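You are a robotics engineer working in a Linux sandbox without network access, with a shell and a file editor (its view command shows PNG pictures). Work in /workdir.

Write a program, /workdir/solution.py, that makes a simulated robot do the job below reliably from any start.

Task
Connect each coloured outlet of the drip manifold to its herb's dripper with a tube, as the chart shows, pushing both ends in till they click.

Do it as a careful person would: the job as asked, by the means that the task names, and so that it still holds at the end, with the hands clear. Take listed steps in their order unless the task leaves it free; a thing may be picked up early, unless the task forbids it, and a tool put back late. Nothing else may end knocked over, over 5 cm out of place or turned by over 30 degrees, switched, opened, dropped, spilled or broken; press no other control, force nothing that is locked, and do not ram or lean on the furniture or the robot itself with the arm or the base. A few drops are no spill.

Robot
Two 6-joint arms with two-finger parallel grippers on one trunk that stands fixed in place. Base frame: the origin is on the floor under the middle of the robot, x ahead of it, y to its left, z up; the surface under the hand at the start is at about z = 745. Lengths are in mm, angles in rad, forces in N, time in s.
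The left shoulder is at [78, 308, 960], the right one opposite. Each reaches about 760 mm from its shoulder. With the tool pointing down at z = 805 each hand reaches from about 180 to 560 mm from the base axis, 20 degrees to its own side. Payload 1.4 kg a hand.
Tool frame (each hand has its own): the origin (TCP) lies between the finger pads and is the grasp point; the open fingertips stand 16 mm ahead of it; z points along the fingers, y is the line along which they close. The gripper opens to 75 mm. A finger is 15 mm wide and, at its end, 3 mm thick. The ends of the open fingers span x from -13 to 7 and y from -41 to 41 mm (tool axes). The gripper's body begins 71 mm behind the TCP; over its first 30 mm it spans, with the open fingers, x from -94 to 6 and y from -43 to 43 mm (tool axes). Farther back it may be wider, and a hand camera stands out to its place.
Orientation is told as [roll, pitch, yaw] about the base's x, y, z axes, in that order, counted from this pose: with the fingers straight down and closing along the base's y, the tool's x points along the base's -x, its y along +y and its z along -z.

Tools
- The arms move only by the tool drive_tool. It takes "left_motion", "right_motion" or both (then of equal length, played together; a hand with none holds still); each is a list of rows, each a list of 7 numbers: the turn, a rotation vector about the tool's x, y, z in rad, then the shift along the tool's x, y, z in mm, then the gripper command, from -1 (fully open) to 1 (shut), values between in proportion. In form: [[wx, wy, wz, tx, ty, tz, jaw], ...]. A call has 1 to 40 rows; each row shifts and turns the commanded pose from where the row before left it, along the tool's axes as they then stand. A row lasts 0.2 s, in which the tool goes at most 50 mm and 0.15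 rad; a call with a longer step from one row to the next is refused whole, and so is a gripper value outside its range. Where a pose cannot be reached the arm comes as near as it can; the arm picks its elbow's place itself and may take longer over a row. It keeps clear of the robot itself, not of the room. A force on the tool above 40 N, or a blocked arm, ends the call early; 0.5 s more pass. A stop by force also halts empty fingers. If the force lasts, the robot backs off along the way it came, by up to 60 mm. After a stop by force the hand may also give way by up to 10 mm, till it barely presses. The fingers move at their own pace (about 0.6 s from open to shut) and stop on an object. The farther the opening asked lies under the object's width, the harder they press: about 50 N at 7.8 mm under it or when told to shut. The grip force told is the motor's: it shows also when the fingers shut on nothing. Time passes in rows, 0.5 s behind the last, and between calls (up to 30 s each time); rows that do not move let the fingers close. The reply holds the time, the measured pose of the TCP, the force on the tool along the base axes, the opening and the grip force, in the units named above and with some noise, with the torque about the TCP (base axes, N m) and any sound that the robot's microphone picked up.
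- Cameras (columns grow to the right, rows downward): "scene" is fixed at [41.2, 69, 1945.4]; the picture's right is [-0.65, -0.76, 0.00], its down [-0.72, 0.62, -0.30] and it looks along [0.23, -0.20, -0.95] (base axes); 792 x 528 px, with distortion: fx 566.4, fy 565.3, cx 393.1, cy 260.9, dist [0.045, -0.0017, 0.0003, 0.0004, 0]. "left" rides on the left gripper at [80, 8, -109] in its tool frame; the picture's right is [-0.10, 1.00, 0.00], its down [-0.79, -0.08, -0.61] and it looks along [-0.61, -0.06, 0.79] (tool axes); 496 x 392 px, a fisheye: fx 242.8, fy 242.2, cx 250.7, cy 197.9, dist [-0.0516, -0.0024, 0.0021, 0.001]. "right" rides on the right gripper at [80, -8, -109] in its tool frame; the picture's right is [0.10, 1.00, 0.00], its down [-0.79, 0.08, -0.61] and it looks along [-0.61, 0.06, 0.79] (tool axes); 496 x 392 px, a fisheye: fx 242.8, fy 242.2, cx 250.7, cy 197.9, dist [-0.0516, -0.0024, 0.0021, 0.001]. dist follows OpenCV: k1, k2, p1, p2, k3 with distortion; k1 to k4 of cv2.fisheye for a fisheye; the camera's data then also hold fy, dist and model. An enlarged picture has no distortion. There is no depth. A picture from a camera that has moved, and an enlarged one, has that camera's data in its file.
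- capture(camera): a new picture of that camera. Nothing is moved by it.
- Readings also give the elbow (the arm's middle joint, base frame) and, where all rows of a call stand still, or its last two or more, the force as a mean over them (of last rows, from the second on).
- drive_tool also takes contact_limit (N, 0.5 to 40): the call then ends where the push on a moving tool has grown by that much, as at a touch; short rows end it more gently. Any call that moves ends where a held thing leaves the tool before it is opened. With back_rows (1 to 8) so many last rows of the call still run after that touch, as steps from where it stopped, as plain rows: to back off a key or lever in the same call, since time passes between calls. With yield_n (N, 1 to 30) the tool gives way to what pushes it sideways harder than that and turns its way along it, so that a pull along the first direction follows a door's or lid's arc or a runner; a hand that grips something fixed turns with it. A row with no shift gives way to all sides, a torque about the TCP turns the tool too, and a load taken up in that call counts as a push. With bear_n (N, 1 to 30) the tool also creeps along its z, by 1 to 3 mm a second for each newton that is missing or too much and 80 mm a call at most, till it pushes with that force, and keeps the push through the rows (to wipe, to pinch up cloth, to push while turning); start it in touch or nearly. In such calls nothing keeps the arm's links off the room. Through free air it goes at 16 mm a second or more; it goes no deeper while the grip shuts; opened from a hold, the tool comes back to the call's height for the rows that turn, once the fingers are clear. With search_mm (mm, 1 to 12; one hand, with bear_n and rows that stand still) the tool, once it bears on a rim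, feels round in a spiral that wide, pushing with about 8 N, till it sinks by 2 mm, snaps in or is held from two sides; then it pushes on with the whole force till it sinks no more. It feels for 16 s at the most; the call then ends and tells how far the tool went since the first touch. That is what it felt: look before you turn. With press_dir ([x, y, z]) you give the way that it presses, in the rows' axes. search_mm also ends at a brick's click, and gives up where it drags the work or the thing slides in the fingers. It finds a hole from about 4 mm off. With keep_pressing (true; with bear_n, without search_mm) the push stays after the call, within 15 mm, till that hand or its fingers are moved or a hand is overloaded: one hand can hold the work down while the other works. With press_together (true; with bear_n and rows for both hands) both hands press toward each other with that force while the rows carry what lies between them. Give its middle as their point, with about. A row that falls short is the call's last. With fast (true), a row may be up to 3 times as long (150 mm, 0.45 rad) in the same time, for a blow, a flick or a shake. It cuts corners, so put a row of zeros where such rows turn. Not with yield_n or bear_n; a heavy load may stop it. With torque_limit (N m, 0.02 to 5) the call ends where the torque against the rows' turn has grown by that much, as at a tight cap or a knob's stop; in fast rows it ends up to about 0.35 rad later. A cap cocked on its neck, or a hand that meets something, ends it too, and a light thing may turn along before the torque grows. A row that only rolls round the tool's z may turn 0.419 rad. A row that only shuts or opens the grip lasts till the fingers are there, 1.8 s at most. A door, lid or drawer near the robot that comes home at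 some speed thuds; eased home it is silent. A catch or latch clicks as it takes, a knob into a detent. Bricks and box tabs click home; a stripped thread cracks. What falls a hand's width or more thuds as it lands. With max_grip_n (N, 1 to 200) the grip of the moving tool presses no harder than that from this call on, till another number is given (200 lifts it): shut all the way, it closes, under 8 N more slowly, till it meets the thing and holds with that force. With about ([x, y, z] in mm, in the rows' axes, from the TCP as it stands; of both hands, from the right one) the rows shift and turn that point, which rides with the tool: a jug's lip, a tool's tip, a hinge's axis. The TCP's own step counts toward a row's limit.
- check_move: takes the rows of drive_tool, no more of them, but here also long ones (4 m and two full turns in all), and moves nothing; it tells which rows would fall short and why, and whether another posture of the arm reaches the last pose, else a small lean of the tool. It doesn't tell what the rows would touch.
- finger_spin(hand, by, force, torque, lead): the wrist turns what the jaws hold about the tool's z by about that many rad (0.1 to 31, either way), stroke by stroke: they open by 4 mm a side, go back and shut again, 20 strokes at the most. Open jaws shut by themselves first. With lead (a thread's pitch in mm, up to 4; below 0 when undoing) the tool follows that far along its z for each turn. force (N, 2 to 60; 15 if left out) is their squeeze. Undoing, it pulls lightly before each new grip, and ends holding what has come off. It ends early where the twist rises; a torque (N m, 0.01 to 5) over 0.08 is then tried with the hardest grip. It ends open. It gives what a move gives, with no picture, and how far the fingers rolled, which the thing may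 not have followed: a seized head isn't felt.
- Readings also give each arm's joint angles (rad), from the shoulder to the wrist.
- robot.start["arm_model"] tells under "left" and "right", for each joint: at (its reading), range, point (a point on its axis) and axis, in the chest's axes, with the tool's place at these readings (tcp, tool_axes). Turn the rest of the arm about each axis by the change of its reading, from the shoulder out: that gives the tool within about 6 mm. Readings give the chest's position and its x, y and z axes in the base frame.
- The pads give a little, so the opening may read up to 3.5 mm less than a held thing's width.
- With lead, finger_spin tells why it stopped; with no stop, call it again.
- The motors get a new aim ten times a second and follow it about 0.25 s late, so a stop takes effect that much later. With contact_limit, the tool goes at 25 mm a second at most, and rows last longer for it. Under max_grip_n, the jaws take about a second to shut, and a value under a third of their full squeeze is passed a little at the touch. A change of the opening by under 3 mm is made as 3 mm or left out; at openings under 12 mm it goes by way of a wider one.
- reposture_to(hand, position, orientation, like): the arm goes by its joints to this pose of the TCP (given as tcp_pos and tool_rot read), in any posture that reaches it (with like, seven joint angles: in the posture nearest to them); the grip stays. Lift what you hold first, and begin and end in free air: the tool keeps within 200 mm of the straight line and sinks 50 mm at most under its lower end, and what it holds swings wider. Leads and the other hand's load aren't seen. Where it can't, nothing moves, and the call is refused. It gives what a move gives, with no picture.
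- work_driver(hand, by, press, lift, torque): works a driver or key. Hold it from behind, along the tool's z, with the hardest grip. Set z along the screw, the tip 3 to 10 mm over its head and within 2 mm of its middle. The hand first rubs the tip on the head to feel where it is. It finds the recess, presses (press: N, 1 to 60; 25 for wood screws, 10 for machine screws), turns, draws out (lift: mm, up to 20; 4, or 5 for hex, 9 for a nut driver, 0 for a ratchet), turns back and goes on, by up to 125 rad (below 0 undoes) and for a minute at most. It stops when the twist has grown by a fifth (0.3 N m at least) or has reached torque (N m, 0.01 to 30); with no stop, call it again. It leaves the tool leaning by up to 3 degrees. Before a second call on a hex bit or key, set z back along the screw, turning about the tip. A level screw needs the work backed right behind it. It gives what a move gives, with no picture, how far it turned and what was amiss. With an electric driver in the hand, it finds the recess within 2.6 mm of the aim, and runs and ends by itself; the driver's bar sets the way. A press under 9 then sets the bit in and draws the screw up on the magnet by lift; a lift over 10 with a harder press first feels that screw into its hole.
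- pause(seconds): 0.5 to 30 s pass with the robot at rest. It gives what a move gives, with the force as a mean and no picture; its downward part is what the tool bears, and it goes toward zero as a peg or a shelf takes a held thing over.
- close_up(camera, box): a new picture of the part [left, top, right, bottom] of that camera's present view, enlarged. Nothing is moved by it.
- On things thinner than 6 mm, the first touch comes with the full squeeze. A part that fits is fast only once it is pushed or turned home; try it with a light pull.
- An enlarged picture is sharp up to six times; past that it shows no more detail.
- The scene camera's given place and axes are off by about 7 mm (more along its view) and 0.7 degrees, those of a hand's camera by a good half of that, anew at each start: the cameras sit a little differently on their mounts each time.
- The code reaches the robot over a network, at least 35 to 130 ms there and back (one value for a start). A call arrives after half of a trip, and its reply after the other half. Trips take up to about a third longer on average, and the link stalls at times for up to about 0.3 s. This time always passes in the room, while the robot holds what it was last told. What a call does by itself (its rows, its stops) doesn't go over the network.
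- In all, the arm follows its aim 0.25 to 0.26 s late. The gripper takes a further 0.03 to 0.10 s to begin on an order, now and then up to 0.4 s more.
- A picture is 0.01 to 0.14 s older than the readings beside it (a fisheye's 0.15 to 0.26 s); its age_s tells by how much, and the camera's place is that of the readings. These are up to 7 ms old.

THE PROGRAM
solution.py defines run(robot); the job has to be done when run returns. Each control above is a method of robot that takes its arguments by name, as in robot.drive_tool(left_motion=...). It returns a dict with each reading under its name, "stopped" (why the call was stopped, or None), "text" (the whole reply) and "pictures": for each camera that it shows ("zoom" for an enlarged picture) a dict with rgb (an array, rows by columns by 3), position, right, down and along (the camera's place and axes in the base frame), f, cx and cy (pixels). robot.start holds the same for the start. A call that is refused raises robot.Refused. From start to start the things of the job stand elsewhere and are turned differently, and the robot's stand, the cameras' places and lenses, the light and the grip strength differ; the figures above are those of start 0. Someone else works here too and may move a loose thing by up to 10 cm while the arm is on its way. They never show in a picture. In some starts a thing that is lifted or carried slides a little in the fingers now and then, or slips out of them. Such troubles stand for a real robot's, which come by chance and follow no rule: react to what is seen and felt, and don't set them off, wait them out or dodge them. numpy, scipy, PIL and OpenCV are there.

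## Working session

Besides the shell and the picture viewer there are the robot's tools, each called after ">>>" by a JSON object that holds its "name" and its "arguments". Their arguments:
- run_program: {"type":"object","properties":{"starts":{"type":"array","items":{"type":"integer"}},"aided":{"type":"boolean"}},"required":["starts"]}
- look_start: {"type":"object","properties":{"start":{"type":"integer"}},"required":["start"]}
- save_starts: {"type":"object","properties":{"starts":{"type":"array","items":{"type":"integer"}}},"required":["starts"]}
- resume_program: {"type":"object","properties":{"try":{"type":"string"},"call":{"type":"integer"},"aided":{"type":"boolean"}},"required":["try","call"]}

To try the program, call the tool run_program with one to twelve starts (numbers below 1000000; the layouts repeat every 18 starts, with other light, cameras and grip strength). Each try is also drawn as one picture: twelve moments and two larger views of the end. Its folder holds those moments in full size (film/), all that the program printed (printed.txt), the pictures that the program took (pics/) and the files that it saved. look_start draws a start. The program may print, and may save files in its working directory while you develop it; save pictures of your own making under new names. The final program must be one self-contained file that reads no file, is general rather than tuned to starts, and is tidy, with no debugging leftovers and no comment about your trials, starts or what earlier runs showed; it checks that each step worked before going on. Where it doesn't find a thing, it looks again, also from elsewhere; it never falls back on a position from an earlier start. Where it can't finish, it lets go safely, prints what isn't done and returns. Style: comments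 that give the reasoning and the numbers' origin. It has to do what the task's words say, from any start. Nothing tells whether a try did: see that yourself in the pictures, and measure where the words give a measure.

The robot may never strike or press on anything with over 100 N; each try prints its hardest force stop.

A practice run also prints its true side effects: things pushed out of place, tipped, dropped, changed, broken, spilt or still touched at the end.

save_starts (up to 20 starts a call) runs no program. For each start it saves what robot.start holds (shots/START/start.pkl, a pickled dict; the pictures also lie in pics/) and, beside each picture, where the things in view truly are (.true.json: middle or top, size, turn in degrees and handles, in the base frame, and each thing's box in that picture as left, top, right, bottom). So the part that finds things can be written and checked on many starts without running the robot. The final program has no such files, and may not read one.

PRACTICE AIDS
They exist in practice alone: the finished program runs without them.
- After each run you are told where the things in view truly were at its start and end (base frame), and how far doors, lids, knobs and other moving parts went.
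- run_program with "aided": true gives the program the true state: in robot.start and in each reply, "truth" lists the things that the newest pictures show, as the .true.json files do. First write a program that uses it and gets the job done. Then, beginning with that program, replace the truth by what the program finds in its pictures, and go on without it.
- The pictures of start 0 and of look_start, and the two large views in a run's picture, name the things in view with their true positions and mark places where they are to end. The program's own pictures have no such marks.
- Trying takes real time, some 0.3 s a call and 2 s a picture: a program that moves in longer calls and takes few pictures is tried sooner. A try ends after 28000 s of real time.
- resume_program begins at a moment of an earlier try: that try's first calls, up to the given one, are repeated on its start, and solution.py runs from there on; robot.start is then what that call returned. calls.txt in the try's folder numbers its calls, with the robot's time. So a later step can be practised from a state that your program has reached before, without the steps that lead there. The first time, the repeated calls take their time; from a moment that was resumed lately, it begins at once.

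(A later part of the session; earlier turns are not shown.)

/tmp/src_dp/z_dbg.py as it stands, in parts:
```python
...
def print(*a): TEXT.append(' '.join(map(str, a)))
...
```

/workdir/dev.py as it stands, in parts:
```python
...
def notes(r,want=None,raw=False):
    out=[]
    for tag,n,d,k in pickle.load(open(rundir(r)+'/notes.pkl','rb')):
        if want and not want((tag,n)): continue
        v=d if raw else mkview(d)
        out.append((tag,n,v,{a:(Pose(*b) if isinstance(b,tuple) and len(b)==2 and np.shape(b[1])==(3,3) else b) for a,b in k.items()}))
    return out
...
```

```bash
cd /workdir; cat sn2.py; sed -n 1,400p src/e_conn.py
```

```text
# python sn2.py COLS WIDTH run:start/sel,sel ...
exec(open('/workdir/dev.py').read())
ims=[]
for a in sys.argv[3:]:
    r,_,sel=a.partition('/'); sel=[s for s in sel.split(',') if s]
    def want(nt):
        for s in sel:
            if s.isdigit():
                if nt[1]==int(s): return True
            elif s[0].isdigit() and '-' in s:
                a,b=map(int,s.split('-'))
                if a<=nt[1]<=b: return True
            elif s==nt[0]: return True
        return not sel
    ims+=[show_note(n) for n in notes(r,want)]
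mont(ims,'/workdir/v/a.png',int(sys.argv[1]),int(sys.argv[2]))


# ---------------------------------------------------------------- tube connectors

# A connector's own frame has its origin in the middle of the teal body's front face and z along the spigot.
BODY_RADIUS, BODY_STRAIGHT, BODY_LENGTH, TAIL_RADIUS = 6.85, 22.7, 30.7, 4.1
NECK_RADIUS, SPIGOT_RADIUS, SPIGOT_LENGTH, TIP_RADIUS, TUBE_RADIUS = 1.75, 2.15, 10., 1.3, 2.5
TIP, TAIL = np.array([[0, 0, SPIGOT_LENGTH], [0, 0, -BODY_LENGTH]])


def tealness(rgb):
    """0 to 1. Green and blue are about equal and red is well under them; leaves and the outlets fail one or both."""
    r, g, b = rgb[..., 0], rgb[..., 1], rgb[..., 2]
    return np.clip(((np.minimum(g, b) - r - 0.7 * np.abs(g - b)) / (np.maximum(g, b) + 12) - 0.06) / 0.22, 0, 1)


def coolness(rgb):
    """0 to 1, for teal that mirrors warm surroundings too: a hue from 140 to 205 degrees with some saturation."""
    r, g, b = rgb[..., 0], rgb[..., 1], rgb[..., 2]
    lead = np.minimum(1.3 * (b - r) - 0.3 * (g - r), 2. * (g - r) - (b - r))
    return np.clip((np.minimum(2 * lead, np.maximum(g, b) - r) / (np.maximum(g, b) + 12) - 0.03) / 0.14, 0, 1)


def teal_inside(inner, outer):
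    """Gate for the body's edge. Its rim may be just greener than the table, and nearly black between the fingers."""
    green = lambda rgb: (rgb[..., 1] - rgb[..., 0]) / (rgb.max(-1) + 12)
    greener = np.clip((green(inner) - green(outer) - 0.05) / 0.15, 0, 1) * (green(inner) > -0.02)
    shaded = dark_inside(inner, outer) * np.clip((70 - inner.max(-1)) / 25, 0, 1)
    return np.max([np.clip(coolness(inner) / 0.6, 0, 1), 0.8 * greener, 0.8 * shaded], 0) * (1 - 0.9 * tealness(outer))


def dark_inside(inner, outer):
    return np.clip((outer.max(-1) / (inner.max(-1) + 8) - 1.1) / 0.4, 0, 1)


def spigot_inside(inner, outer):
    """Gate for the spigot's edge. It is dark grey, but in full light still lighter than the soil."""
    grey = (np.ptp(inner, axis=-1) < 0.2 * inner.max(-1)) & (inner.max(-1) < 130)
    return np.maximum(dark_inside(inner, outer), 0.7 * grey * (outer.max(-1) < 130))


def rubber_outside(inner, outer):
    """Gate for where the tube or the spigot joins the body; both are darker than it and have no colour."""
    return np.maximum(np.clip((tealness(inner) - tealness(outer)) / 0.4, 0, 1), dark_inside(outer, inner) * (1 - tealness(outer)))


def is_faceted(back):
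    """The body's middle is a prism, a little wider than its round ends and of varying width."""
    return (back > 3.2) & (back < 19.8)


def silhouette(eye, face, axis):
    """Points on the outline of the teal body with their outward normals; face and axis may be stacks of guesses.

    Also gives how far behind the face each point lies.
    """
    face, axis = face[..., None, :], axis[..., None, :]
    ray = unit(face - 12 * axis - eye)
    side = unit(np.cross(ray, axis))
    ahead = np.cross(side, ray)
    slant = (ahead * axis).sum(-1, keepdims=True)
    taper = np.arctan2(BODY_RADIUS - TAIL_RADIUS, BODY_LENGTH - BODY_STRAIGHT)
    cone = np.arccos(np.clip(-np.sin(taper) / slant, -1, 1))
    squash = np.sqrt(np.maximum(1 - slant ** 2, 0.02))
    arc = lambda round_ring: np.arctan2(np.sin(round_ring) * squash, np.cos(round_ring))
    tail = np.arctan2(np.sin(cone), np.cos(cone) * squash)
    along = lambda values: np.reshape(values, (-1, 1)) + 0 * slant
    share = np.linspace(0.15, 0.85, 4)
    parts = [(arc(along(np.linspace(5, 80, 8) * DEG)), along(np.zeros(8))),
             (along(np.full(10, np.pi / 2)), along(np.linspace(1, BODY_STRAIGHT - 1, 10))),
             (cone + 0 * along(share), along(BODY_STRAIGHT + share * (BODY_LENGTH - BODY_STRAIGHT))),
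             (arc(tail + (np.pi - tail) * along([0.1, 0.25])), along([BODY_LENGTH] * 2))]
    angle, back = (np.concatenate(x + x, -2) for x in zip(*parts))
    angle = angle * np.repeat([1., -1.], angle.shape[-2] // 2)[:, None]
    normals = np.cos(angle) * ahead + np.sin(angle) * side
    radius = np.interp(back, [BODY_STRAIGHT, BODY_LENGTH], [BODY_RADIUS, TAIL_RADIUS]) + 0.35 * is_faceted(back)
    radial = unit(normals - (normals * axis).sum(-1, keepdims=True) * axis)
    return face - back * axis + radius * radial, normals, back[..., 0]


def connector_outline(hidden=None, with_tip=True):
    def outline(view, pose):
        points, normals, back = silhouette(view.position, pose.t, pose.z)
        ray = unit(pose.t - view.position)
        mirrors = (back == 0) & (-0.4 < ray @ pose.z < 0)      # at a grazing view the face has the surroundings' colour
        weights = np.where(is_faceted(back), 0.3, np.where(mirrors, 0.5, 1.))
        if hidden:
            weights = weights * ~hidden(view, points + normals)
        side = unit(cross(ray, pose.z))
        ahead = cross(side, ray)
        clear = BODY_RADIUS * max(0., ray @ pose.z) / (ahead @ pose.z) + 1      # the body hides the spigot's root
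        along = np.r_[np.tile([5.5, 6.5, 7.5], 2), [SPIGOT_LENGTH] * 3]
        out = np.array([side] * 3 + [-side] * 3 + [ahead] * 3)
        end = TIP_RADIUS * unit(ahead - (ahead @ pose.z) * pose.z) + np.outer([-0.4, 0, 0.4], side)
        spigot = pose.t + along[:, None] * pose.z + np.vstack([SPIGOT_RADIUS * out[:6], end])
        near = lambda angles: np.outer(np.sin(angles), side) + np.outer(np.cos(angles), unit((ray @ pose.z) * pose.z - ray))
        rim, joint = near(np.linspace(-55, 55, 8) * DEG), near(np.array([-22, 0, 22]) * DEG)
        faces_us, tail_shows = ray @ pose.z < 0, (pose(TAIL) - view.position) @ pose.z > 0
        joints = np.vstack([pose(TAIL) + (TUBE_RADIUS if tail_shows else TAIL_RADIUS) * joint, pose.t + NECK_RADIUS * joint])
        return [(points, np.cross(ray, normals), weights * ~mirrors, teal_inside),
                (points, np.cross(ray, normals), weights * mirrors, None),
                (spigot, np.cross(ray, out), 1. * (along > clear) * (with_tip | (along < SPIGOT_LENGTH)), spigot_inside),
                (pose.t + BODY_RADIUS * rim, np.cross(pose.z, rim), np.full(8, 0.6 * faces_us), None),
                (joints, np.cross(ray, np.repeat([-ahead, ahead], 3, 0)), 2 * np.repeat([1., faces_us], 3), rubber_outside)]
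    return outline


def turned_rightly(view, connector):
    """From -1 to 1. Tipped toward the camera or away, the outline is the same; but only then does the dark spigot
    cover a part of the teal."""
    toward = unit(view.position - connector.t) @ connector.z
    point = connector([0, 0, 0.5 * BODY_RADIUS * abs(toward) / np.sqrt(1.001 - toward ** 2)])
    return float(np.clip(toward / 0.3, -1, 1) * (1 - 2 * tealness(view.sample(view.project(point)))))


def tip_fits(view, connector):
    """From 0 to 1: the dark spigot ends where it should. Its length tells the tilt better than the body does."""
    ray = unit(connector.t - view.position)
    ahead = unit(connector.z - (connector.z @ ray) * ray)
    return float(dark_inside(*view.sample(view.project(connector(TIP) + np.outer([-1., 2.], ahead)))))


def teal_match(view, teal, face, axis, margin, hidden=None):
    """For stacks of guesses: how teal the picture is just inside the outline and not just outside (at best 1)."""
    points, normals, _ = silhouette(view.position, face, axis)
    step = view.sample(view.project(points - margin * normals), teal) - view.sample(view.project(points + margin * normals), teal)
    weight = ~hidden(view, points + normals) if hidden else np.ones(step.shape)
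    return (step * weight).sum(-1) / np.maximum(weight.sum(-1), 20)


def placed(face, axis):
    return Pose(face, turn_onto(-UP, axis) @ np.diag([-1., 1., -1.]))


def middle_of(connector):
    return connector([0, 0, -BODY_LENGTH / 2])


def tilt_of(connector):
    return angle_between(connector.z, -UP)


def resting_height(axis):
    """Height of the front face's middle over the table for a connector that leans on its spigot or lies flat."""
    down = np.clip(-axis[..., 2], 0, 1)
    level = np.sqrt(1 - down ** 2)
    return np.maximum(BODY_RADIUS * level, SPIGOT_LENGTH * down + TIP_RADIUS * level)


def tube_behind(view, face, axis):
    """How much darker the picture is where the tube should leave than beyond the spigot's tip (-1 to 1)."""
    side = unit(np.cross(face - view.position, axis))

    def darkest(distances):
        line = face[..., None, :] + distances[:, None] * axis[..., None, :]
        strip = [view.sample(view.project(line + k * side[..., None, :])).max(-1) for k in (-2, 0, 2)]
        return np.min(strip, 0).mean(-1)

    behind, beyond = darkest(np.linspace(-52, -38, 4)), darkest(np.linspace(15, 24, 4))
    return (beyond - behind) / (beyond + behind + 10)


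def teal_spots(view):
    """Pixels in the middle of teal patches about as big as a connector near the table; larger patches are split."""
    count, labels, stats, _ = cv2.connectedComponentsWithStats((tealness(view.soft) > 0.3).astype(np.uint8))
    spots = []
    for k in np.flatnonzero(stats[1:, cv2.CC_STAT_AREA] >= 6) + 1:
        pixels = np.argwhere(labels == k)[:, ::-1].astype(float)
        point = view.on_level(pixels.mean(0), TABLE + 10)[0]
        if not (0 < point[0] < 900 and abs(point[1]) < 900):
            continue
        size = len(pixels) / view.pixels_per_mm(point) ** 2 / (2 * BODY_RADIUS * BODY_LENGTH)
        if 0.15 < size < 6:
            spots.append(pixels.mean(0))
        if 1.4 < size < 6:
            for direction in np.linalg.svd(pixels - pixels.mean(0), full_matrices=False)[2]:
                half = (pixels - pixels.mean(0)) @ direction > 0
                spots += [pixels[half].mean(0), pixels[~half].mean(0)]
    return spots


def directions(tilts, step):
    return np.array([np.sin(t) * heading(a) - np.cos(t) * UP for t in tilts for a in np.arange(0, 360, step) * DEG])


def cover_of(view, faces, axes, hidden=None):
    """For stacks of guesses: how well each explains the teal and the dark tube behind it (at best about 1)."""
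    scale = view.pixels_per_mm(faces[0])
    teal = cv2.GaussianBlur(np.maximum(tealness(view.soft), 0.7 * coolness(view.soft)), (0, 0), max(0.5, 0.8 * scale))
    return teal_match(view, teal, faces, axes, max(2., 1.3 / scale), hidden) + 0.3 * tube_behind(view, faces, axes)


def best_cover(view, middles, axes):
    faces = middles + 0.47 * BODY_LENGTH * axes
    merit = cover_of(view, faces, axes)
    best = merit.argmax()
    return placed(faces[best], axes[best]), float(merit[best])


def overlap(view, a, b):
    """The share of the smaller of two connectors' outlines that lies within the other's."""
    hulls = [cv2.convexHull(view.project(silhouette(view.position, c.t, c.z)[0]).astype(np.float32)) for c in (a, b)]
    return cv2.intersectConvexConvex(*hulls)[0] / (min(map(cv2.contourArea, hulls)) + 1e-6)


def connector_on_table(view, spot, tilts=range(20, 91, 10)):
    """The connector at a teal patch, given that it lies on the table or leans on it with its spigot."""
    axes = directions(np.array(tilts) * DEG, 10)
    heights = TABLE + resting_height(axes) - 0.47 * BODY_LENGTH * axes[:, 2]
    return best_cover(view, view.on_level(np.tile(spot, (len(axes), 1)), heights[:, None]), axes)


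def connectors_aloft(view, spot):
    """Guesses at several distances for a connector that rests on something else or hangs on its tube."""
    axes = directions(np.arange(0, 136, 15) * DEG, 15)
    lowest = view.on_level(spot, TABLE + 10)[0]
    guesses = [best_cover(view, np.tile(lowest + share * (view.position - lowest), (len(axes), 1)), axes)
               for share in np.arange(0, 0.6, 0.1)]
    return [guess for guess, _ in sorted(guesses, key=lambda guess: -guess[1])[:3]]


def is_on_table(connector):
    return abs(connector.t[2] - TABLE - resting_height(connector.z)) < 6 and connector.z[2] < 0.2


def lowered(view, connector):
    """From afar, its size tells a connector's distance to some percent only; near the table, that tells it better."""
    excess, ray = connector.t[2] - TABLE - resting_height(connector.z), connector.t - view.position
    return Pose(connector.t - ray * excess / ray[2], connector.R) if excess < 12 else connector


def refine_resting(view, connector, hidden, aloft=False):
    """Edge fit of a connector outside the hand. A picture tells its distance poorly, so on the table the height of
    its resting point is kept near: the tip's if it leans on that, else the middle's."""
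    leaning = connector.z[2] < -0.15
    pivot = connector(TIP) if leaning else middle_of(connector)
    level = unit(cross(UP, connector.z))
    firmness = spread([8, 8, 1.5], 20)
    firmness[3:, 3:] += np.outer(level, level) / ((15 if leaning else 4) * DEG) ** 2
    reaches = np.maximum(np.array([4., 3., 2., 1.2, 0.7, 0.5]) * view.pixels_per_mm(pivot), 1.5)
    return fit_edges([view], connector_outline(hidden), connector, pivot, spread(20, 25) if aloft else firmness, reaches)[:2]


def fits_in(view, hidden, guesses=()):
    """Edge fits, each with its merit, of these guesses and of all teal patches in an enlarged picture."""
    def fit(guess, aloft):
        found, quality = refine_resting(view, guess, hidden, aloft)
        cover = cover_of(view, found.t[None], found.z[None], hidden)[0]
        likely = 0.05 * (tilt_of(found) > 80 * DEG) - 0.1 * aloft
        return found, (quality + cover) / 2 + likely + 0.1 * turned_rightly(view, found) + 0.15 * (tip_fits(view, found) - 1)

    fits = [fit(guess, not is_on_table(guess)) for guess in guesses]
    for spot in teal_spots(view):
        fits += [fit(connector_on_table(view, spot, tilts)[0], False) for tilts in ([90], [50, 60, 70], [20, 30, 40])]
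        if max(merit for _, merit in fits[-3:]) < 0.6:
            fits += [fit(guess, True) for guess in connectors_aloft(view, spot)]
    return fits


def distinct(view, fits, known=()):
    """The best of these fits that cover neither one another nor the known connectors."""
    found = []
    for connector, _ in sorted(fits, key=lambda fit: -fit[1]):
        if all(overlap(view, connector, other) < 0.4 for other in [*known, *found]):
            found.append(connector)
    return found


PINCH = np.array([-1., 0., 8.])      # middle of the pads' hold in tool axes: a lightly held connector turns about it
OVERHANG = 16.5                      # from there to the connector's face, so that the face clears the fingertips


def held_as(slant, overhang=OVERHANG):
    """A held connector in tool axes; slant is the angle from the tool's z to the spigot, toward the camera."""
    axis = np.array([np.sin(slant), 0, np.cos(slant)])
    return placed(PINCH + overhang * axis, axis)


def slant_of(held):
    return float(np.arctan2(held.z[0], held.z[2]))


def overhang_of(held):
    return float((held.t - PINCH) @ held.z)


def offset_of(held):
    """How far the connector's axis passes by the middle of the pads, on the side of the fingertips."""
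    return float((held.t - PINCH) @ cross(held.z, EY))


def is_overlaid(view, connector):
    """Whether a tube runs all along the side of the body that faces the camera."""
    side = unit(cross(connector.t - view.position, connector.z))
    ring = [np.sin(a) * side + np.cos(a) * cross(side, -connector.z) for a in np.linspace(-55, 55, 9) * DEG]
    skin = connector(np.outer(np.linspace(2, 17, 6), -UP))[:, None] + BODY_RADIUS * np.array(ring)
    return (coolness(view.sample(view.project(skin))) < 0.25).sum(1).min() >= 2


def search_held(view, tool, hidden):
    """For each range of slants, the way of sitting between the pads in which the connector covers the teal best."""
    slant, overhang, aside = (x.ravel() for x in np.meshgrid(np.arange(0, 130, 6) * DEG, np.arange(6, 25, 2.), [-3, 0, 3]))
    axes = np.c_[np.sin(slant), 0 * slant, np.cos(slant)]
    faces = PINCH + overhang[:, None] * axes + aside[:, None] * np.cross(EY, axes)
    teal = cv2.GaussianBlur(coolness(view.soft), (0, 0), 0.8 * view.pixels_per_mm(tool.t))
    merit = teal_match(view, teal, tool(faces), axes @ tool.R.T, 1.5, hidden)
    best = [(merit - (np.abs(slant / DEG - middle) > 10)).argmax() for middle in range(10, 120, 18)]
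    return [placed(faces[i], axes[i]) for i in best]


def fit_held(view, tool, guesses, hidden, with_tip):
    """Edge fit of the connector between the pads, from several guesses. Returns it in tool axes, with its fit."""
    axes = np.kron(np.eye(2), tool.R)
    firmness = axes @ spread([2.5, 1., 2.5], [1.5, 12, 1.5]) @ axes.T      # the pads leave it free in their plane only
    outline, scale = connector_outline(hidden, with_tip), view.pixels_per_mm(tool.t)

    def fit(guess, *reaches):
        found, quality, _ = fit_edges([view], outline, tool @ guess, tool(PINCH), firmness,
                                      np.array([*reaches, 0.8, 0.5, 0.35]) * scale)
        merit = quality + 0.1 * turned_rightly(view, found) + 0.15 * with_tip * (tip_fits(view, found) - 1)
        surprise = min(angle_between(found.z, tool.R @ guess.z) for guess in guesses) / 4
        return merit - surprise, quality, tool.inverse() @ found

    best_of = lambda *fits: max(fits, key=lambda fit: fit[0])
    best = best_of(*(fit(guess, 2.5, 1.5) for guess in guesses))
    if best[1] < 0.6:
        best = best_of(best, *(fit(guess, 2.5, 1.5) for guess in search_held(view, tool, hidden)))
    if best[0] < 0.8:      # the face's two rims lie close together, and the fit may have caught the wrong one
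        best = best_of(best, *(fit(best[2].nudged(np.r_[shift * best[2].z, turn * DEG * EY], PINCH), 1.2)
                               for turn in (0, -9, 9) for shift in (0, -2, 2)))
    return best[2], best[1]
```

```bash
cd /workdir; python sn2.py 4 400 43:104/352-362 43:104/396-406 ; python - <<'E'
exec(open('/workdir/dev.py').read())
for r in ('43:104','43:107'):
    print([(t,n) for t,n,v,k in notes(r,lambda x:(340<x[1]<415 if r=='43:104' else 200<x[1]<255),raw=True)])
E
```

```text
[('both', 347), ('scene', 353), ('rig', 354), ('both', 355), ('both', 357), ('both', 362), ('scene', 371), ('held', 374), ('scene', 376), ('rig', 377), ('both', 378), ('both', 380), ('both', 383), ('scene', 393), ('held', 396), ('scene', 398), ('rig', 399), ('both', 400), ('both', 402), ('both', 405), ('both', 413)]
[('both', 207), ('scene', 212), ('rig', 213), ('both', 214), ('both', 216), ('both', 219), ('both', 224), ('both', 226), ('scene', 232), ('held', 235), ('scene', 237), ('rig', 238), ('both', 239), ('both', 241), ('both', 244), ('both', 252)]
```

```bash
cd /workdir; python sn2.py 4 480 43:104/357,362,402,405 43:107/216,219,241,244
```

```text
(no output)
```

View /workdir/v/a.png

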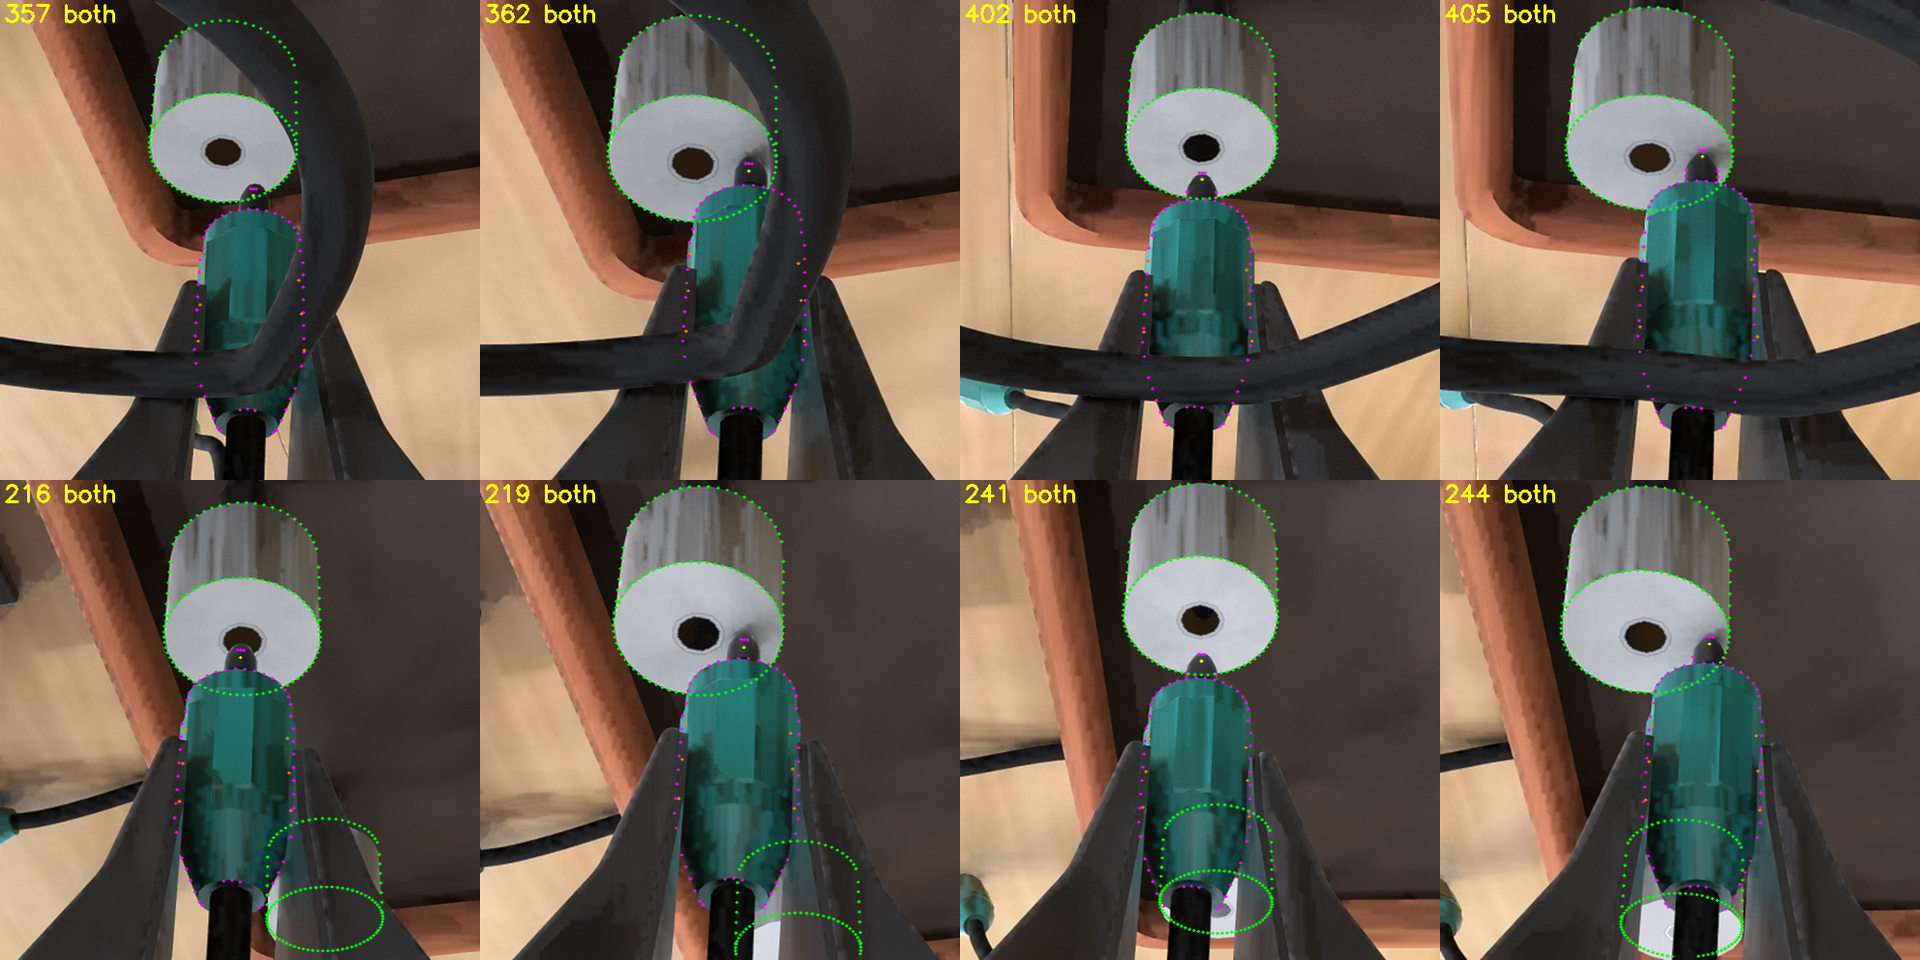

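```bash
cd /workdir; cat src/a_geom.py; cat src/h_plan.py
```

```text
import contextlib
import copy
import functools
import itertools
import re
from collections import namedtuple

import cv2
import numpy as np
from scipy.optimize import linear_sum_assignment
from scipy.spatial.transform import Rotation

EX, EY, UP = np.eye(3)
DEG = np.pi / 180
HANDS = ('left', 'right')


# ---------------------------------------------------------------- geometry

def unit(v):
    v = np.asarray(v, float)
    return v / (np.linalg.norm(v, axis=-1, keepdims=True) + 1e-12)


def norm(v):
    return float(np.linalg.norm(v))


def cross(a, b):
    """Cross product of two plain vectors (numpy's own is slow for these)."""
    return np.array([a[1] * b[2] - a[2] * b[1], a[2] * b[0] - a[0] * b[2], a[0] * b[1] - a[1] * b[0]])


def rot(v):
    """Rotation matrix of a rotation vector."""
    angle = norm(v)
    x, y, z = np.asarray(v, float) / (angle + 1e-15)
    k = np.array([[0, -z, y], [z, 0, -x], [-y, x, 0]])
    return np.eye(3) + np.sin(angle) * k + (1 - np.cos(angle)) * k @ k


def rotvec(R):
    return Rotation.from_matrix(R).as_rotvec()


def angle_between(a, b):
    return float(np.arctan2(norm(cross(a, b)), np.dot(a, b)))


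def turn_onto(a, b):
    """The least rotation that takes direction a to direction b."""
    return rot(unit(cross(a, b)) * angle_between(a, b))


def heading(azimuth):
    return np.array([np.cos(azimuth), np.sin(azimuth), 0.])


def azimuth_of(v):
    return float(np.arctan2(v[1], v[0]))


def wrap(angle):
    return (angle + np.pi) % (2 * np.pi) - np.pi


def tool_axes(yaw, lean=0.):
    """Tool pointing down with its camera behind the heading yaw; lean swings the fingertips toward that heading."""
    return rot(UP * yaw) @ rot(-EY * lean) @ np.diag([-1., 1., -1.])


def lean_of(R):
    return float(np.arctan2(-R[2, 0], -R[2, 2]))


# ---------------------------------------------------------------- arm kinematics

JOINTS = [0, 1, 3, 4, 5, 6]                  # the third of the seven readings is a joint that this arm lacks
WRIST = np.array([-44., 0., -166.5])         # where the last two axes meet, in tool axes (from arm_model)
SHOULDER_OUT, UPPER_ARM, FOREARM, FOREARM_RISE, WRIST_LINK = 20., 264., 245., 60., 73.7   # from arm_model


class Kinematics:
    """One arm: base turn, three parallel pitch joints, wrist swing and wrist roll."""

    def __init__(self, start, hand):
        model = start['arm_model'][hand]
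        self.base = np.array(start['chest position']) + [*model['point'][0][:2], model['point'][1][2]]
        self.side = -np.sign(model['axis'][0][2])          # the two arms are mirror images
        self.low, self.high = np.array(model['range'])[JOINTS].T

    def chain(self, q):
        """TCP, tool axes, and a point on each joint's axis with that axis."""
        out = heading(-self.side * q[0])
        across = cross(UP, out)
        link = lambda a: np.sin(a) * out + np.cos(a) * UP
        shoulder = self.base + SHOULDER_OUT * out
        elbow = shoulder + UPPER_ARM * link(q[1])
        pitch = elbow + FOREARM * link(q[1] + q[2]) + FOREARM_RISE * link(q[1] + q[2] - np.pi / 2)
        last, swing = link(q[1] + q[2] + q[3]), link(q[1] + q[2] + q[3] - np.pi / 2)
        wrist = pitch + WRIST_LINK * last
        z = rot(swing * self.side * (q[4] - np.pi / 2)) @ last
        x = rot(-z * self.side * q[5]) @ -swing
        R = np.stack([x, cross(z, x), z], 1)
        points = np.array([self.base, shoulder, elbow, pitch, wrist, wrist])
        axes = np.array([-self.side * UP, across, across, across, self.side * swing, -self.side * z])
        return wrist - R @ WRIST, R, points, axes

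    def pose(self, q):
        return self.chain(q)[:2]

    def joints(self, p, R):
        """Joint angles for a tool pose, elbow up; None if it is too far away."""
        wrist = p + R @ WRIST - self.base
        azimuth = azimuth_of(wrist)
        out = heading(azimuth)
        x, z = R[:, 0], R[:, 2]
        total = np.arctan2(z @ out, z[2]) % (2 * np.pi)
        last = np.sin(total) * out + np.cos(total) * UP
        swing = -np.cos(total) * out + np.sin(total) * UP
        pitch = wrist - WRIST_LINK * last - SHOULDER_OUT * out
        reach, fore = norm(pitch), np.hypot(FOREARM, FOREARM_RISE)
        bend = (reach ** 2 - UPPER_ARM ** 2 - fore ** 2) / (2 * UPPER_ARM * fore)
        if abs(bend) >= 1:
            return None
        bend = np.arccos(bend)
        shoulder = np.arctan2(pitch @ out, pitch[2]) - np.arctan2(fore * np.sin(bend), UPPER_ARM + fore * np.cos(bend))
        elbow = bend + np.arctan2(FOREARM_RISE, FOREARM)
        return np.array([-self.side * azimuth, shoulder, elbow, total - shoulder - elbow,
                         np.pi / 2 + self.side * np.arctan2(cross(last, z) @ swing, last @ z),
                         -self.side * np.arctan2(cross(-swing, x) @ z, -swing @ x)])

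    def margin(self, q):
        """How far (rad) the nearest joint stays from its limit; a nearly straight elbow counts as a limit."""
        return float(min(np.min(q - self.low), np.min(self.high - q), q[2] - 0.5))


# ---------------------------------------------------------------- choosing grasps

GRASP_SLANT = 72 * DEG      # with less, the palm meets the table or the tube's arch
PUSH_SLANT = 29 * DEG       # with less, the palm kinks the tube; with more, the push bends the soft wrist
MOST_SLANT = 42 * DEG
PUSHES = (15., 22., 29., 35.)      # the tightest fit takes about 25 N, friction some more; the arm stops at 40 N
HELD_WIDTH = 13.
TUBE_SPAN = 320.            # between the faces of a loose tube's connectors
# A tube that is plugged in at one end arches over and comes down about this far away, its free connector leaning
# so far from the vertical (outlet, dripper).
SPAN, LANDING_TILT = (250., 228.), (56 * DEG, 42 * DEG)
DETOUR = 1.5                # the cost of plugging an end into a borrowed socket first
FRONT = -92.                # the table's edge lies 110 mm or more before the manifold
AZIMUTHS = np.arange(-180, 180, 5) * DEG

Grasp = namedtuple('Grasp', 'R opening back')           # back: how far behind the connector's face the pads close
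Stand = namedtuple('Stand', 'socket yaw azimuth')       # azimuth: where the tube leads from the hand


def cheapest(options, *stages):
    """Of options (cost, choice), the one that costs least with each stage's cost added. Later stages are the dearer
    ones to reckon and are skipped where an option has lost already."""
    best = (np.inf, None)
    for cost, choice in sorted(options, key=lambda option: option[0]):
        for stage in stages:
            cost += stage(choice) if cost < best[0] else 0
        if cost < best[0]:
            best = cost, choice
    return best


def grasp_pose(connector, grasp):
    """The tool pose of this grasp, as low as the table lets the fingertips get."""
    pose = Pose(connector([0, 0, -grasp.back]) - grasp.R @ PINCH, grasp.R)
    return raised(pose, max(0., TABLE - pose(hand_shape(grasp.opening)[0])[:, 2].min()))


def shallowness(connector, grasp):
    """How far the table keeps the middle of the pads above the connector's axis."""
    return grasp_pose(connector, grasp)(PINCH)[2] - connector([0, 0, -grasp.back])[2]


def cheapest_grasp(room, arm, connector, options):
    """Options are (cost, (roll, twist, slant, opening, back)). The hand may be rolled about the connector's axis,
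    and twisted about its own: closing turns the connector into line."""
    @functools.lru_cache
    def build(option):
        roll, twist, slant, opening, back = option
        R = rot(connector.z * roll) @ tool_axes(azimuth_of(-connector.z), slant - tilt_of(connector)) @ rot(UP * twist)
        return Grasp(R, opening, back), grasp_pose(connector, Grasp(R, opening, back))

    def in_view(option):      # the base plate must not hide the connector, nor must it be seen end-on
        sight = np.linspace(build(option)[1](arm.mount.t), connector(TIP), 24)
        return tightness(body_distance(sight).min(), 3, 15) + 2 * tightness(angle_between(sight[1] - sight[0], connector.z), 0.4, 0.8)

    cost, option = cheapest(options, lambda o: 0 if arm.margin(build(o)[1]) > 0 else np.inf,
                            lambda o: 3 * tightness(-shallowness(connector, build(o)[0]), -10, -3), in_view,
                            lambda o: room.cost(arm, build(o)[1], o[3]),
                            lambda o: 0.1 * room.cost(arm, build(o)[1], HELD_WIDTH),      # nothing else between the fingers
                            lambda o: 0.3 * room.posture_cost(arm, arm.joints_for(raised(build(o)[1], 45))))
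    return cost, option and build(option)[0]


def awkwardness(tilt, roll, twist, opening):
    """A roll lifts one finger off a connector that lies flat; a twisted hand needs a wider opening."""
    return (roll * np.sin(tilt) ** 3 / (22 * DEG)) ** 2 + (roll / (80 * DEG)) ** 2 + (twist / (20 * DEG)) ** 2 \
        + (0.3 + abs(twist) / (15 * DEG)) * (opening < 30)


def best_grasp(room, arm, connector, coarse=False):
    """The least cost at which this arm can take the connector for plugging, and the grasp for that."""
    tilt = tilt_of(connector)
    rolls = np.arange(-60, 61, 30 if coarse else 15) * DEG
    twists = [0.] if coarse else np.array([0, -14, 14, -28, 28]) * DEG
    slants = [s for s in np.arange(28, 93, 8) * DEG if -30 * DEG < s - tilt < 40 * DEG]
    # It ends up farther out when it is turned into line, and when it lies so flat that only the pads' ends hold it.
    back = lambda twist: OVERHANG - abs(twist) / (14 * DEG) - np.interp(tilt / DEG, [60, 85], [0, 2])
    options = [(awkwardness(tilt, roll, twist, opening) + ((slant - GRASP_SLANT) / (25 * DEG)) ** 2,
                (roll, twist, slant, opening, back(twist)))
               for roll, twist, slant, opening in itertools.product(rolls, twists, slants, (34., 23.))]
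    best = cheapest_grasp(room, arm, connector, [option for option in options if option[0] < 4])
    return best if best[0] < 4.5 else (np.inf, None)


def any_grasp(room, arm, connector):
    """Like best_grasp, but just for moving the connector to a better place: at any slant, either way round, and if
    need be by the tube behind it."""
    tilt = tilt_of(connector)
    options = [(awkwardness(tilt, roll, twist, opening) + (lean / (40 * DEG)) ** 2 + about / 6 + (back > BODY_LENGTH),
                (roll, twist + about, tilt + lean, opening, back))
               for roll, twist, about, lean, opening, back in itertools.product(
                   np.arange(-45, 46, 15) * DEG, np.array([0, -20, 20, -35, 35]) * DEG, (0, np.pi),
                   np.arange(-72, 49, 12) * DEG, (34., 23.), (13., 48.)) if abs(lean) < 50 * DEG]
    return cheapest_grasp(room, arm, connector, [option for option in options if option[0] < 6])


def holds_well(held, slack=0.):
    """Once pivoted, the face has to clear the fingertips (10 mm) while the pads hold more than the tapered tail."""
    overhang = overhang_of(held) + offset_of(held) * np.sin(slant_of(held) - PUSH_SLANT)
    return 12.5 - 0.5 * slack < overhang < 20.5 + slack and -4 - slack < offset_of(held) < 5 + slack


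# ---------------------------------------------------------------- choosing how to stand at a socket

def plug_pose(top, yaw, held, height=-SPIGOT_LENGTH):
    """The tool pose that holds the connector upright with its tip this high over a socket's top."""
    R = tool_axes(yaw, slant_of(held))
    R = turn_onto(R @ held.z, -UP) @ R
    return Pose(top + UP * height - R @ held(TIP), R)


def pushing_cost(room, arm, socket, pose, force, at):
    """The cost of a pose at a socket. The command leads it by the joints' give and has to be allowed as well, and so
    has the pose from which the hand comes down. A stretched arm is soft and rubs hard in its joints."""
    cost = room.cost(arm, pose, 26., socket)
    if cost < np.inf:
        q = arm.joints_for(pose)
        cost += 0.5 * room.posture_cost(arm, q + arm.bracing(q, force, at))
        cost += 0.3 * room.posture_cost(arm, arm.joints_for(raised(pose, 26)))
        cost += (max(norm((pose.t - arm.kin.base)[:2]) - 480, 0) / 70) ** 2
    return cost


def best_plugging(room, arm, stands, slant=None):
    """Of stands (cost, stand), the one in which a connector is best pushed home: cost, stand and slant.

    Unless the slant is given, it is still to be set by pivoting, which ends some degrees off.
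    """
    def push(choice, off=0.):
        stand, held = choice[0], held_as(choice[1] + off)
        pose = plug_pose(room.calibration.rig()(SOCKETS[stand.socket]), stand.yaw, held)
        return pushing_cost(room, arm, stand.socket, pose, -UP * PUSHES[-2], held(TIP))

    slants = PUSH_SLANT + np.array([0, 6, -8, -16, -25, -35]) * DEG if slant is None else [slant]
    offs = [lambda choice, off=off: 0.2 * min(push(choice, off * DEG), 3.) for off in (7, -7) if slant is None]
    own = lambda s: (max(s - PUSH_SLANT, 0) / (12 * DEG)) ** 2 + (min(s - PUSH_SLANT, 0) / (20 * DEG)) ** 2 * (slant is None)
    cost, choice = cheapest([(cost + own(s), (stand, s)) for cost, stand in stands for s in slants], push, *offs)
    return cost, *(choice or (None, None))


def best_pivoting(room, arm, stands, slant, wanted):
    """Of stands (cost, stand), the one in which a connector is best pivoted to the wanted slant: cost, stand and
    the hand's lean. The spigot should start about 40 degrees off the vertical at most, or it may jam."""
    def pivot(choice, ahead, height):
        (socket, yaw, _), R = choice[0], tool_axes(choice[0].yaw, choice[1])
        pose = Pose(room.calibration.rig()(SOCKETS[socket]) + way * ahead * heading(yaw) + height * UP - R @ PINCH, R)
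        return 0.7 * pushing_cost(room, arm, socket, pose, -7 * way * heading(yaw), PINCH)

    way = np.sign(slant - wanted)
    liked = float(np.clip(slant - 40 * DEG, wanted, 45 * DEG)) if way > 0 else wanted
    options = [(cost + (change / (10 * DEG)) ** 2, (stand, liked + change))
               for cost, stand in stands for change in np.array([0, 6, -6, 12, -12]) * DEG]
    # The pads begin the swing 32 mm beside the socket's middle and end it 9 mm beside it.
    cost, choice = cheapest(options, lambda choice: pivot(choice, 9, 21), lambda choice: pivot(choice, 32, 15))
    return cost, *(choice or (None, None))


def tube_needed(room, first, socket, yaw):
    """How much tube it takes from the plug at first to a hand at the socket; from 265 mm on it is taut.

    The tube leaves the fingers about 70 mm from the socket on the palm's side, and bends with a radius of about 18 mm.
    """
    back = room.calibration.rig().R @ (SOCKETS[first] - SOCKETS[socket])
    ahead, aside = back @ heading(yaw) - 70, abs(back @ heading(yaw + np.pi / 2)) - 18
    return 30 + np.hypot(np.hypot(ahead, aside), back[2]) + 18 * np.arctan2(max(aside, 0), ahead)


def tethered_stands(room, first, socket):
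    """Stands for the free end of a tube that is plugged in at first. The tube leaves the hand on the palm's side;
    with the palm turned from the plug, it has to go round the hand."""
    back = azimuth_of(room.calibration.rig().R @ (SOCKETS[first] - SOCKETS[socket]))
    return [((turn / (100 * DEG)) ** 4 + 0.2 * (turn / (80 * DEG)) ** 2
             + 2 * tightness(-tube_needed(room, first, socket, back + turn), -262, -205), Stand(socket, back + turn, back))
            for turn in np.arange(-140, 141, 10) * DEG]


def tethered_stations(room, first):
    """Stands for pivoting such a free end at any free socket. In a light grip, the tube should neither be bent
    sharply nor drag over an arch."""
    stations = []
    for socket in room.free_sockets():
        line = np.linspace(SOCKETS[first], SOCKETS[socket], 10)
        cost = 2.5 * tightness(norm(line[-1] - line[0]), 60, 125) + 0.7 * (chord_distance(line, room.arches).min() < 12)
        stations += [(cost + own + 0.5 * ((stand.yaw - stand.azimuth) / (60 * DEG)) ** 2, stand)
                     for own, stand in tethered_stands(room, first, socket)[::2]]
    return stations


def finishing_cost(room, arm, first, second):
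    """What it costs this arm to pivot the free end of the tube at first and to plug it in at second."""
    cost = best_plugging(room, arm, tethered_stands(room, first, second))[0]
    return cost + best_pivoting(room, arm, tethered_stations(room, first), GRASP_SLANT, PUSH_SLANT)[0] if cost < np.inf else cost


def pulling_stands(room, socket, azimuth):
    """Stands for pulling out a plug whose tube leads toward the azimuth. An arch that passes near the socket may get
    between the open fingers."""
    risk = 4 * tightness(chord_distance(SOCKETS[socket], room.arches)[0], 0, 110)
    return [(risk + (turn / (35 * DEG)) ** 2, Stand(socket, azimuth + turn, azimuth)) for turn in np.arange(-70, 71, 10) * DEG]


def partner(pair, socket):
    return sum(pair) - socket


def best_shift(room, arms, pair, kept, borrowed):
    """How to move a tube's end from a borrowed socket to its own: cost, arm, the stand to pull in, and the slant.

    A plug stands upright, so it can be taken at just the slant that its own socket asks for.
    """
    def shift(arm):
        cost, _, slant = best_plugging(room, arm, tethered_stands(room, kept, partner(pair, kept)))
        pull, stand, _ = best_plugging(room, arm, pulls, slant) if cost < np.inf else (np.inf, None, None)
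        return cost + pull, arm, stand, slant

    room = room.with_tube(pair, kept)
    pulls = pulling_stands(room, borrowed, azimuth_of(room.calibration.rig().R @ (SOCKETS[kept] - SOCKETS[borrowed])))
    return min(map(shift, arms), key=lambda option: option[0])


def onward_costs(room, arms, pair, first):
    """For each arm that may hold the free end of the tube at first: the cost of all that is left to do, and the
    socket which that end goes to."""
    def detour(second):      # a short arch may topple, and one that lies across others is in the hand's way
        line = np.linspace(SOCKETS[first], SOCKETS[second], 10)
        cost = DETOUR + 3 * tightness(norm(line[-1] - line[0]), 60, 125) + 1.5 * (chord_distance(line, room.arches).min() < 12)
        return cost + best_shift(room, arms, pair, second, first)[0] if norm(line[-1] - line[0]) < 260 else np.inf

    room = room.with_tube(pair, first)
    seconds = [(0., partner(pair, first))] if first in pair else [(detour(second), second) for second in pair]
    return {arm: cheapest(seconds, lambda second: finishing_cost(room, arm, first, second)) for arm in arms}


# ---------------------------------------------------------------- choosing where a tube comes to lie

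def flat_at(point, azimuth):
    """A connector lying on the table with its tube toward the azimuth."""
    return placed([point[0], point[1], TABLE + BODY_RADIUS], -heading(azimuth))


def landing(room, socket, azimuth):
    """How the free connector comes to rest when the tube is laid from this socket toward the azimuth."""
    tilt = LANDING_TILT[socket >= COUNT]
    axis = np.sin(tilt) * heading(azimuth) - np.cos(tilt) * UP
    face = room.calibration.rig()(SOCKETS[socket]) + SPAN[socket >= COUNT] * heading(azimuth)
    return placed([face[0], face[1], TABLE + resting_height(axis)], axis)


def is_clear(room, connector, by=0.):
    points = room.calibration.rig().inverse()(connector([TIP, TAIL / 2, TAIL * 1.4]))
    return rig_distance(points, room.filled).min() > by


def lands_freely(room, connector):
    """On bare table, between its edge and the planter's back."""
    return FRONT < room.calibration.rig().inverse()(connector(TIP))[0] < 228 and is_clear(room, connector, 8)


def landing_costs(room, arms, pair, first):
    """For each of the azimuths in which the free end may lie: the cost of taking it there and of all that follows."""
    onward = [(cost, arm) for arm, (cost, _) in onward_costs(room, arms, pair, first).items()]
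    room, least = room.with_tube(pair, first), min(cost for cost, _ in onward)
    costs = np.full(len(AZIMUTHS), least + 9)      # from a bad place it can be had only by way of more handling
    for i, azimuth in enumerate(AZIMUTHS):
        free_end = landing(room, first, azimuth)
        if least < np.inf and lands_freely(room, free_end):
            costs[i] = min(costs[i], cheapest(onward, lambda arm: best_grasp(room, arm, free_end, coarse=True)[0])[0])
    return costs


def laying_costs(room, socket):
    """For each of the azimuths: the cost of setting a hanging end down that way and drawing the tube to the socket.

    That line should lead away from the arches, or the hand drags one along, and end on bare table.
    """
    costs = []
    for azimuth in AZIMUTHS:
        line = SOCKETS[socket] + np.outer(np.arange(0, 301, 30), room.calibration.rig().R.T @ heading(azimuth))
        clear = chord_distance(line, room.arches)
        costs.append((max(min(clear[0], 75) + 15 - clear[1:].min(), 0) / 15) ** 2 + (max(FRONT - line[-1, 0], 0) / 25) ** 2
                     + 1.5 * (rig_distance(line[-1:] * [1, 1, 0] + 20 * UP, ())[0] < 0) + 3 * (line[-1, 0] > 250))
    return np.array(costs)


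def with_laying_reach(room, arm, stands):
    """The stands with what it costs this arm to reach out till the hanging end, 120 mm from the hand, is set down."""
    def cost(socket, yaw, azimuth):
        out = (room.calibration.rig()(SOCKETS[socket]) + 290 * heading(azimuth) - 120 * heading(yaw) - arm.kin.base)[:2]
        return 3 * tightness(-norm(out), -660, -530) + 2 * tightness(-abs(wrap(yaw - azimuth_of(out))), -150 * DEG, -105 * DEG)
    return [(own + cost(*stand), stand) for own, stand in stands if cost(*stand) < np.inf]


def trailing_stands(socket, costs_at):
    """For each yaw, the stand with the best azimuth for a loose tube; costs_at(turns) gives each azimuth's cost."""
    stands = []
    for yaw in AZIMUTHS[::2]:
        turns = wrap(yaw - AZIMUTHS)
        costs = costs_at(turns) + (turns / (50 * DEG)) ** 2 + np.where(np.abs(turns) > 66 * DEG, np.inf, 0)
        stands.append((float(costs.min()), Stand(socket, yaw, AZIMUTHS[costs.argmin()])))
    return stands


def loose_stations(room, arm):
    """Stands for pivoting a loose tube's connector at any free socket."""
    stations = []
    for socket in room.free_sockets():
        laying = laying_costs(room, socket)
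        stations += [option for option in trailing_stands(socket, lambda turns: laying)[::2] if option[0] < 4]
    return with_laying_reach(room, arm, stations)


def starting_stands(room, socket, landings):
    """Stands for a tube's first end, each behind the cost of what follows from it (landings, by azimuth)."""
    def costs_at(turns):
        # The tube's stiffness draws the free end about a third of the way to the hand's yaw, give or take 8 degrees.
        misses = wrap(AZIMUTHS - (AZIMUTHS + 0.35 * turns)[:, None]) / (8 * DEG + 0.05 * np.abs(turns)[:, None])
        shares = np.exp(-0.5 * misses ** 2)
        return laying + shares @ np.minimum(landings, 1e3) / shares.sum(1)

    laying = laying_costs(room, socket)
    return [option for option in trailing_stands(socket, costs_at) if option[0] < 100]


def starting_cost(room, arm, stands):
    """What it costs this arm to pivot a loose tube's connector, to plug it in one of these stands, and all the rest."""
    return best_plugging(room, arm, with_laying_reach(room, arm, stands))[0] \
        + best_pivoting(room, arm, loose_stations(room, arm), GRASP_SLANT, PUSH_SLANT)[0]


def leaving_slant(held):
    """The slant with which the tube leaves the hand: where the connector's is small, the palm turns it aside."""
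    slant = slant_of(held)
    return slant if slant < -25 * DEG else max(slant, 55 * DEG)


def release_pose(bed, held, turn, lean):
    """The tool pose that holds the connector just over the bed, with the tube leading the same way."""
    R = tool_axes(azimuth_of(-bed.z) + turn + np.pi * (leaving_slant(held) < 0), lean)
    lowest = min((R @ held(TIP))[2], (R @ held(TAIL))[2], (R @ held.t)[2] - BODY_RADIUS, (R @ PINCH)[2] - 10)
    return Pose([*(bed.t - R @ held.t)[:2], TABLE + 4 - lowest], R)


def best_release(room, arm, held, beds, *stages):
    """Of beds (cost, connector pose), the one in which the held connector is best let go, and the tool pose for it."""
    options = [(cost + (turn / (30 * DEG)) ** 2 + ((abs(slant_of(held) - lean) - tilt_of(bed)) / (50 * DEG)) ** 2,
                (bed, release_pose(bed, held, turn, lean)))
               for (cost, bed), turn, lean in itertools.product(beds, np.array([0, -25, 25, -50, 50]) * DEG,
                                                                np.array([-25, -10, 10, 30]) * DEG)]
    return cheapest(options, lambda choice: room.cost(arm, choice[1], 30.), *stages)[1] or (None, None)


def best_bed(room, arm, arms, held, others):
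    """Where to put down a loose tube so that one of its ends can be taken well: the bed of the held end and the
    tool pose to let go in."""
    rig, beds, near_ends = room.calibration.rig(), [], {}
    for x, y, side, azimuth in itertools.product((-50, 0, 50), (320, 370, 420), (-1, 1), np.arange(-80, 81, 20) * DEG):
        near = flat_at(rig([x, side * y, 0]), azimuth)
        far = flat_at(near.t + TUBE_SPAN * heading(azimuth), azimuth + np.pi)
        tube = rig.inverse()(np.linspace(near.t, far.t, 11))
        cost = (azimuth / (60 * DEG)) ** 2 + sum(norm(c.t - near.t) < 45 for c in others) \
            + tightness(rig_distance(tube, room.filled).min(), -30, 20) + max(0., np.abs(tube[:, 1]).max() - 480) / 50
        for bed, doubt in ((near, 0), (far, 1)):      # the end that hangs comes down less surely
            beds.append((cost + doubt + norm(bed.t - arm.pose.t) / 400, bed))
            near_ends[bed] = near
    taking = functools.lru_cache(lambda near: min(best_grasp(room, other, near, coarse=True)[0] for other in arms))
    return best_release(room, arm, held, [bed for bed in beds if bed[0] < 8], lambda choice: taking(near_ends[choice[0]]))
```

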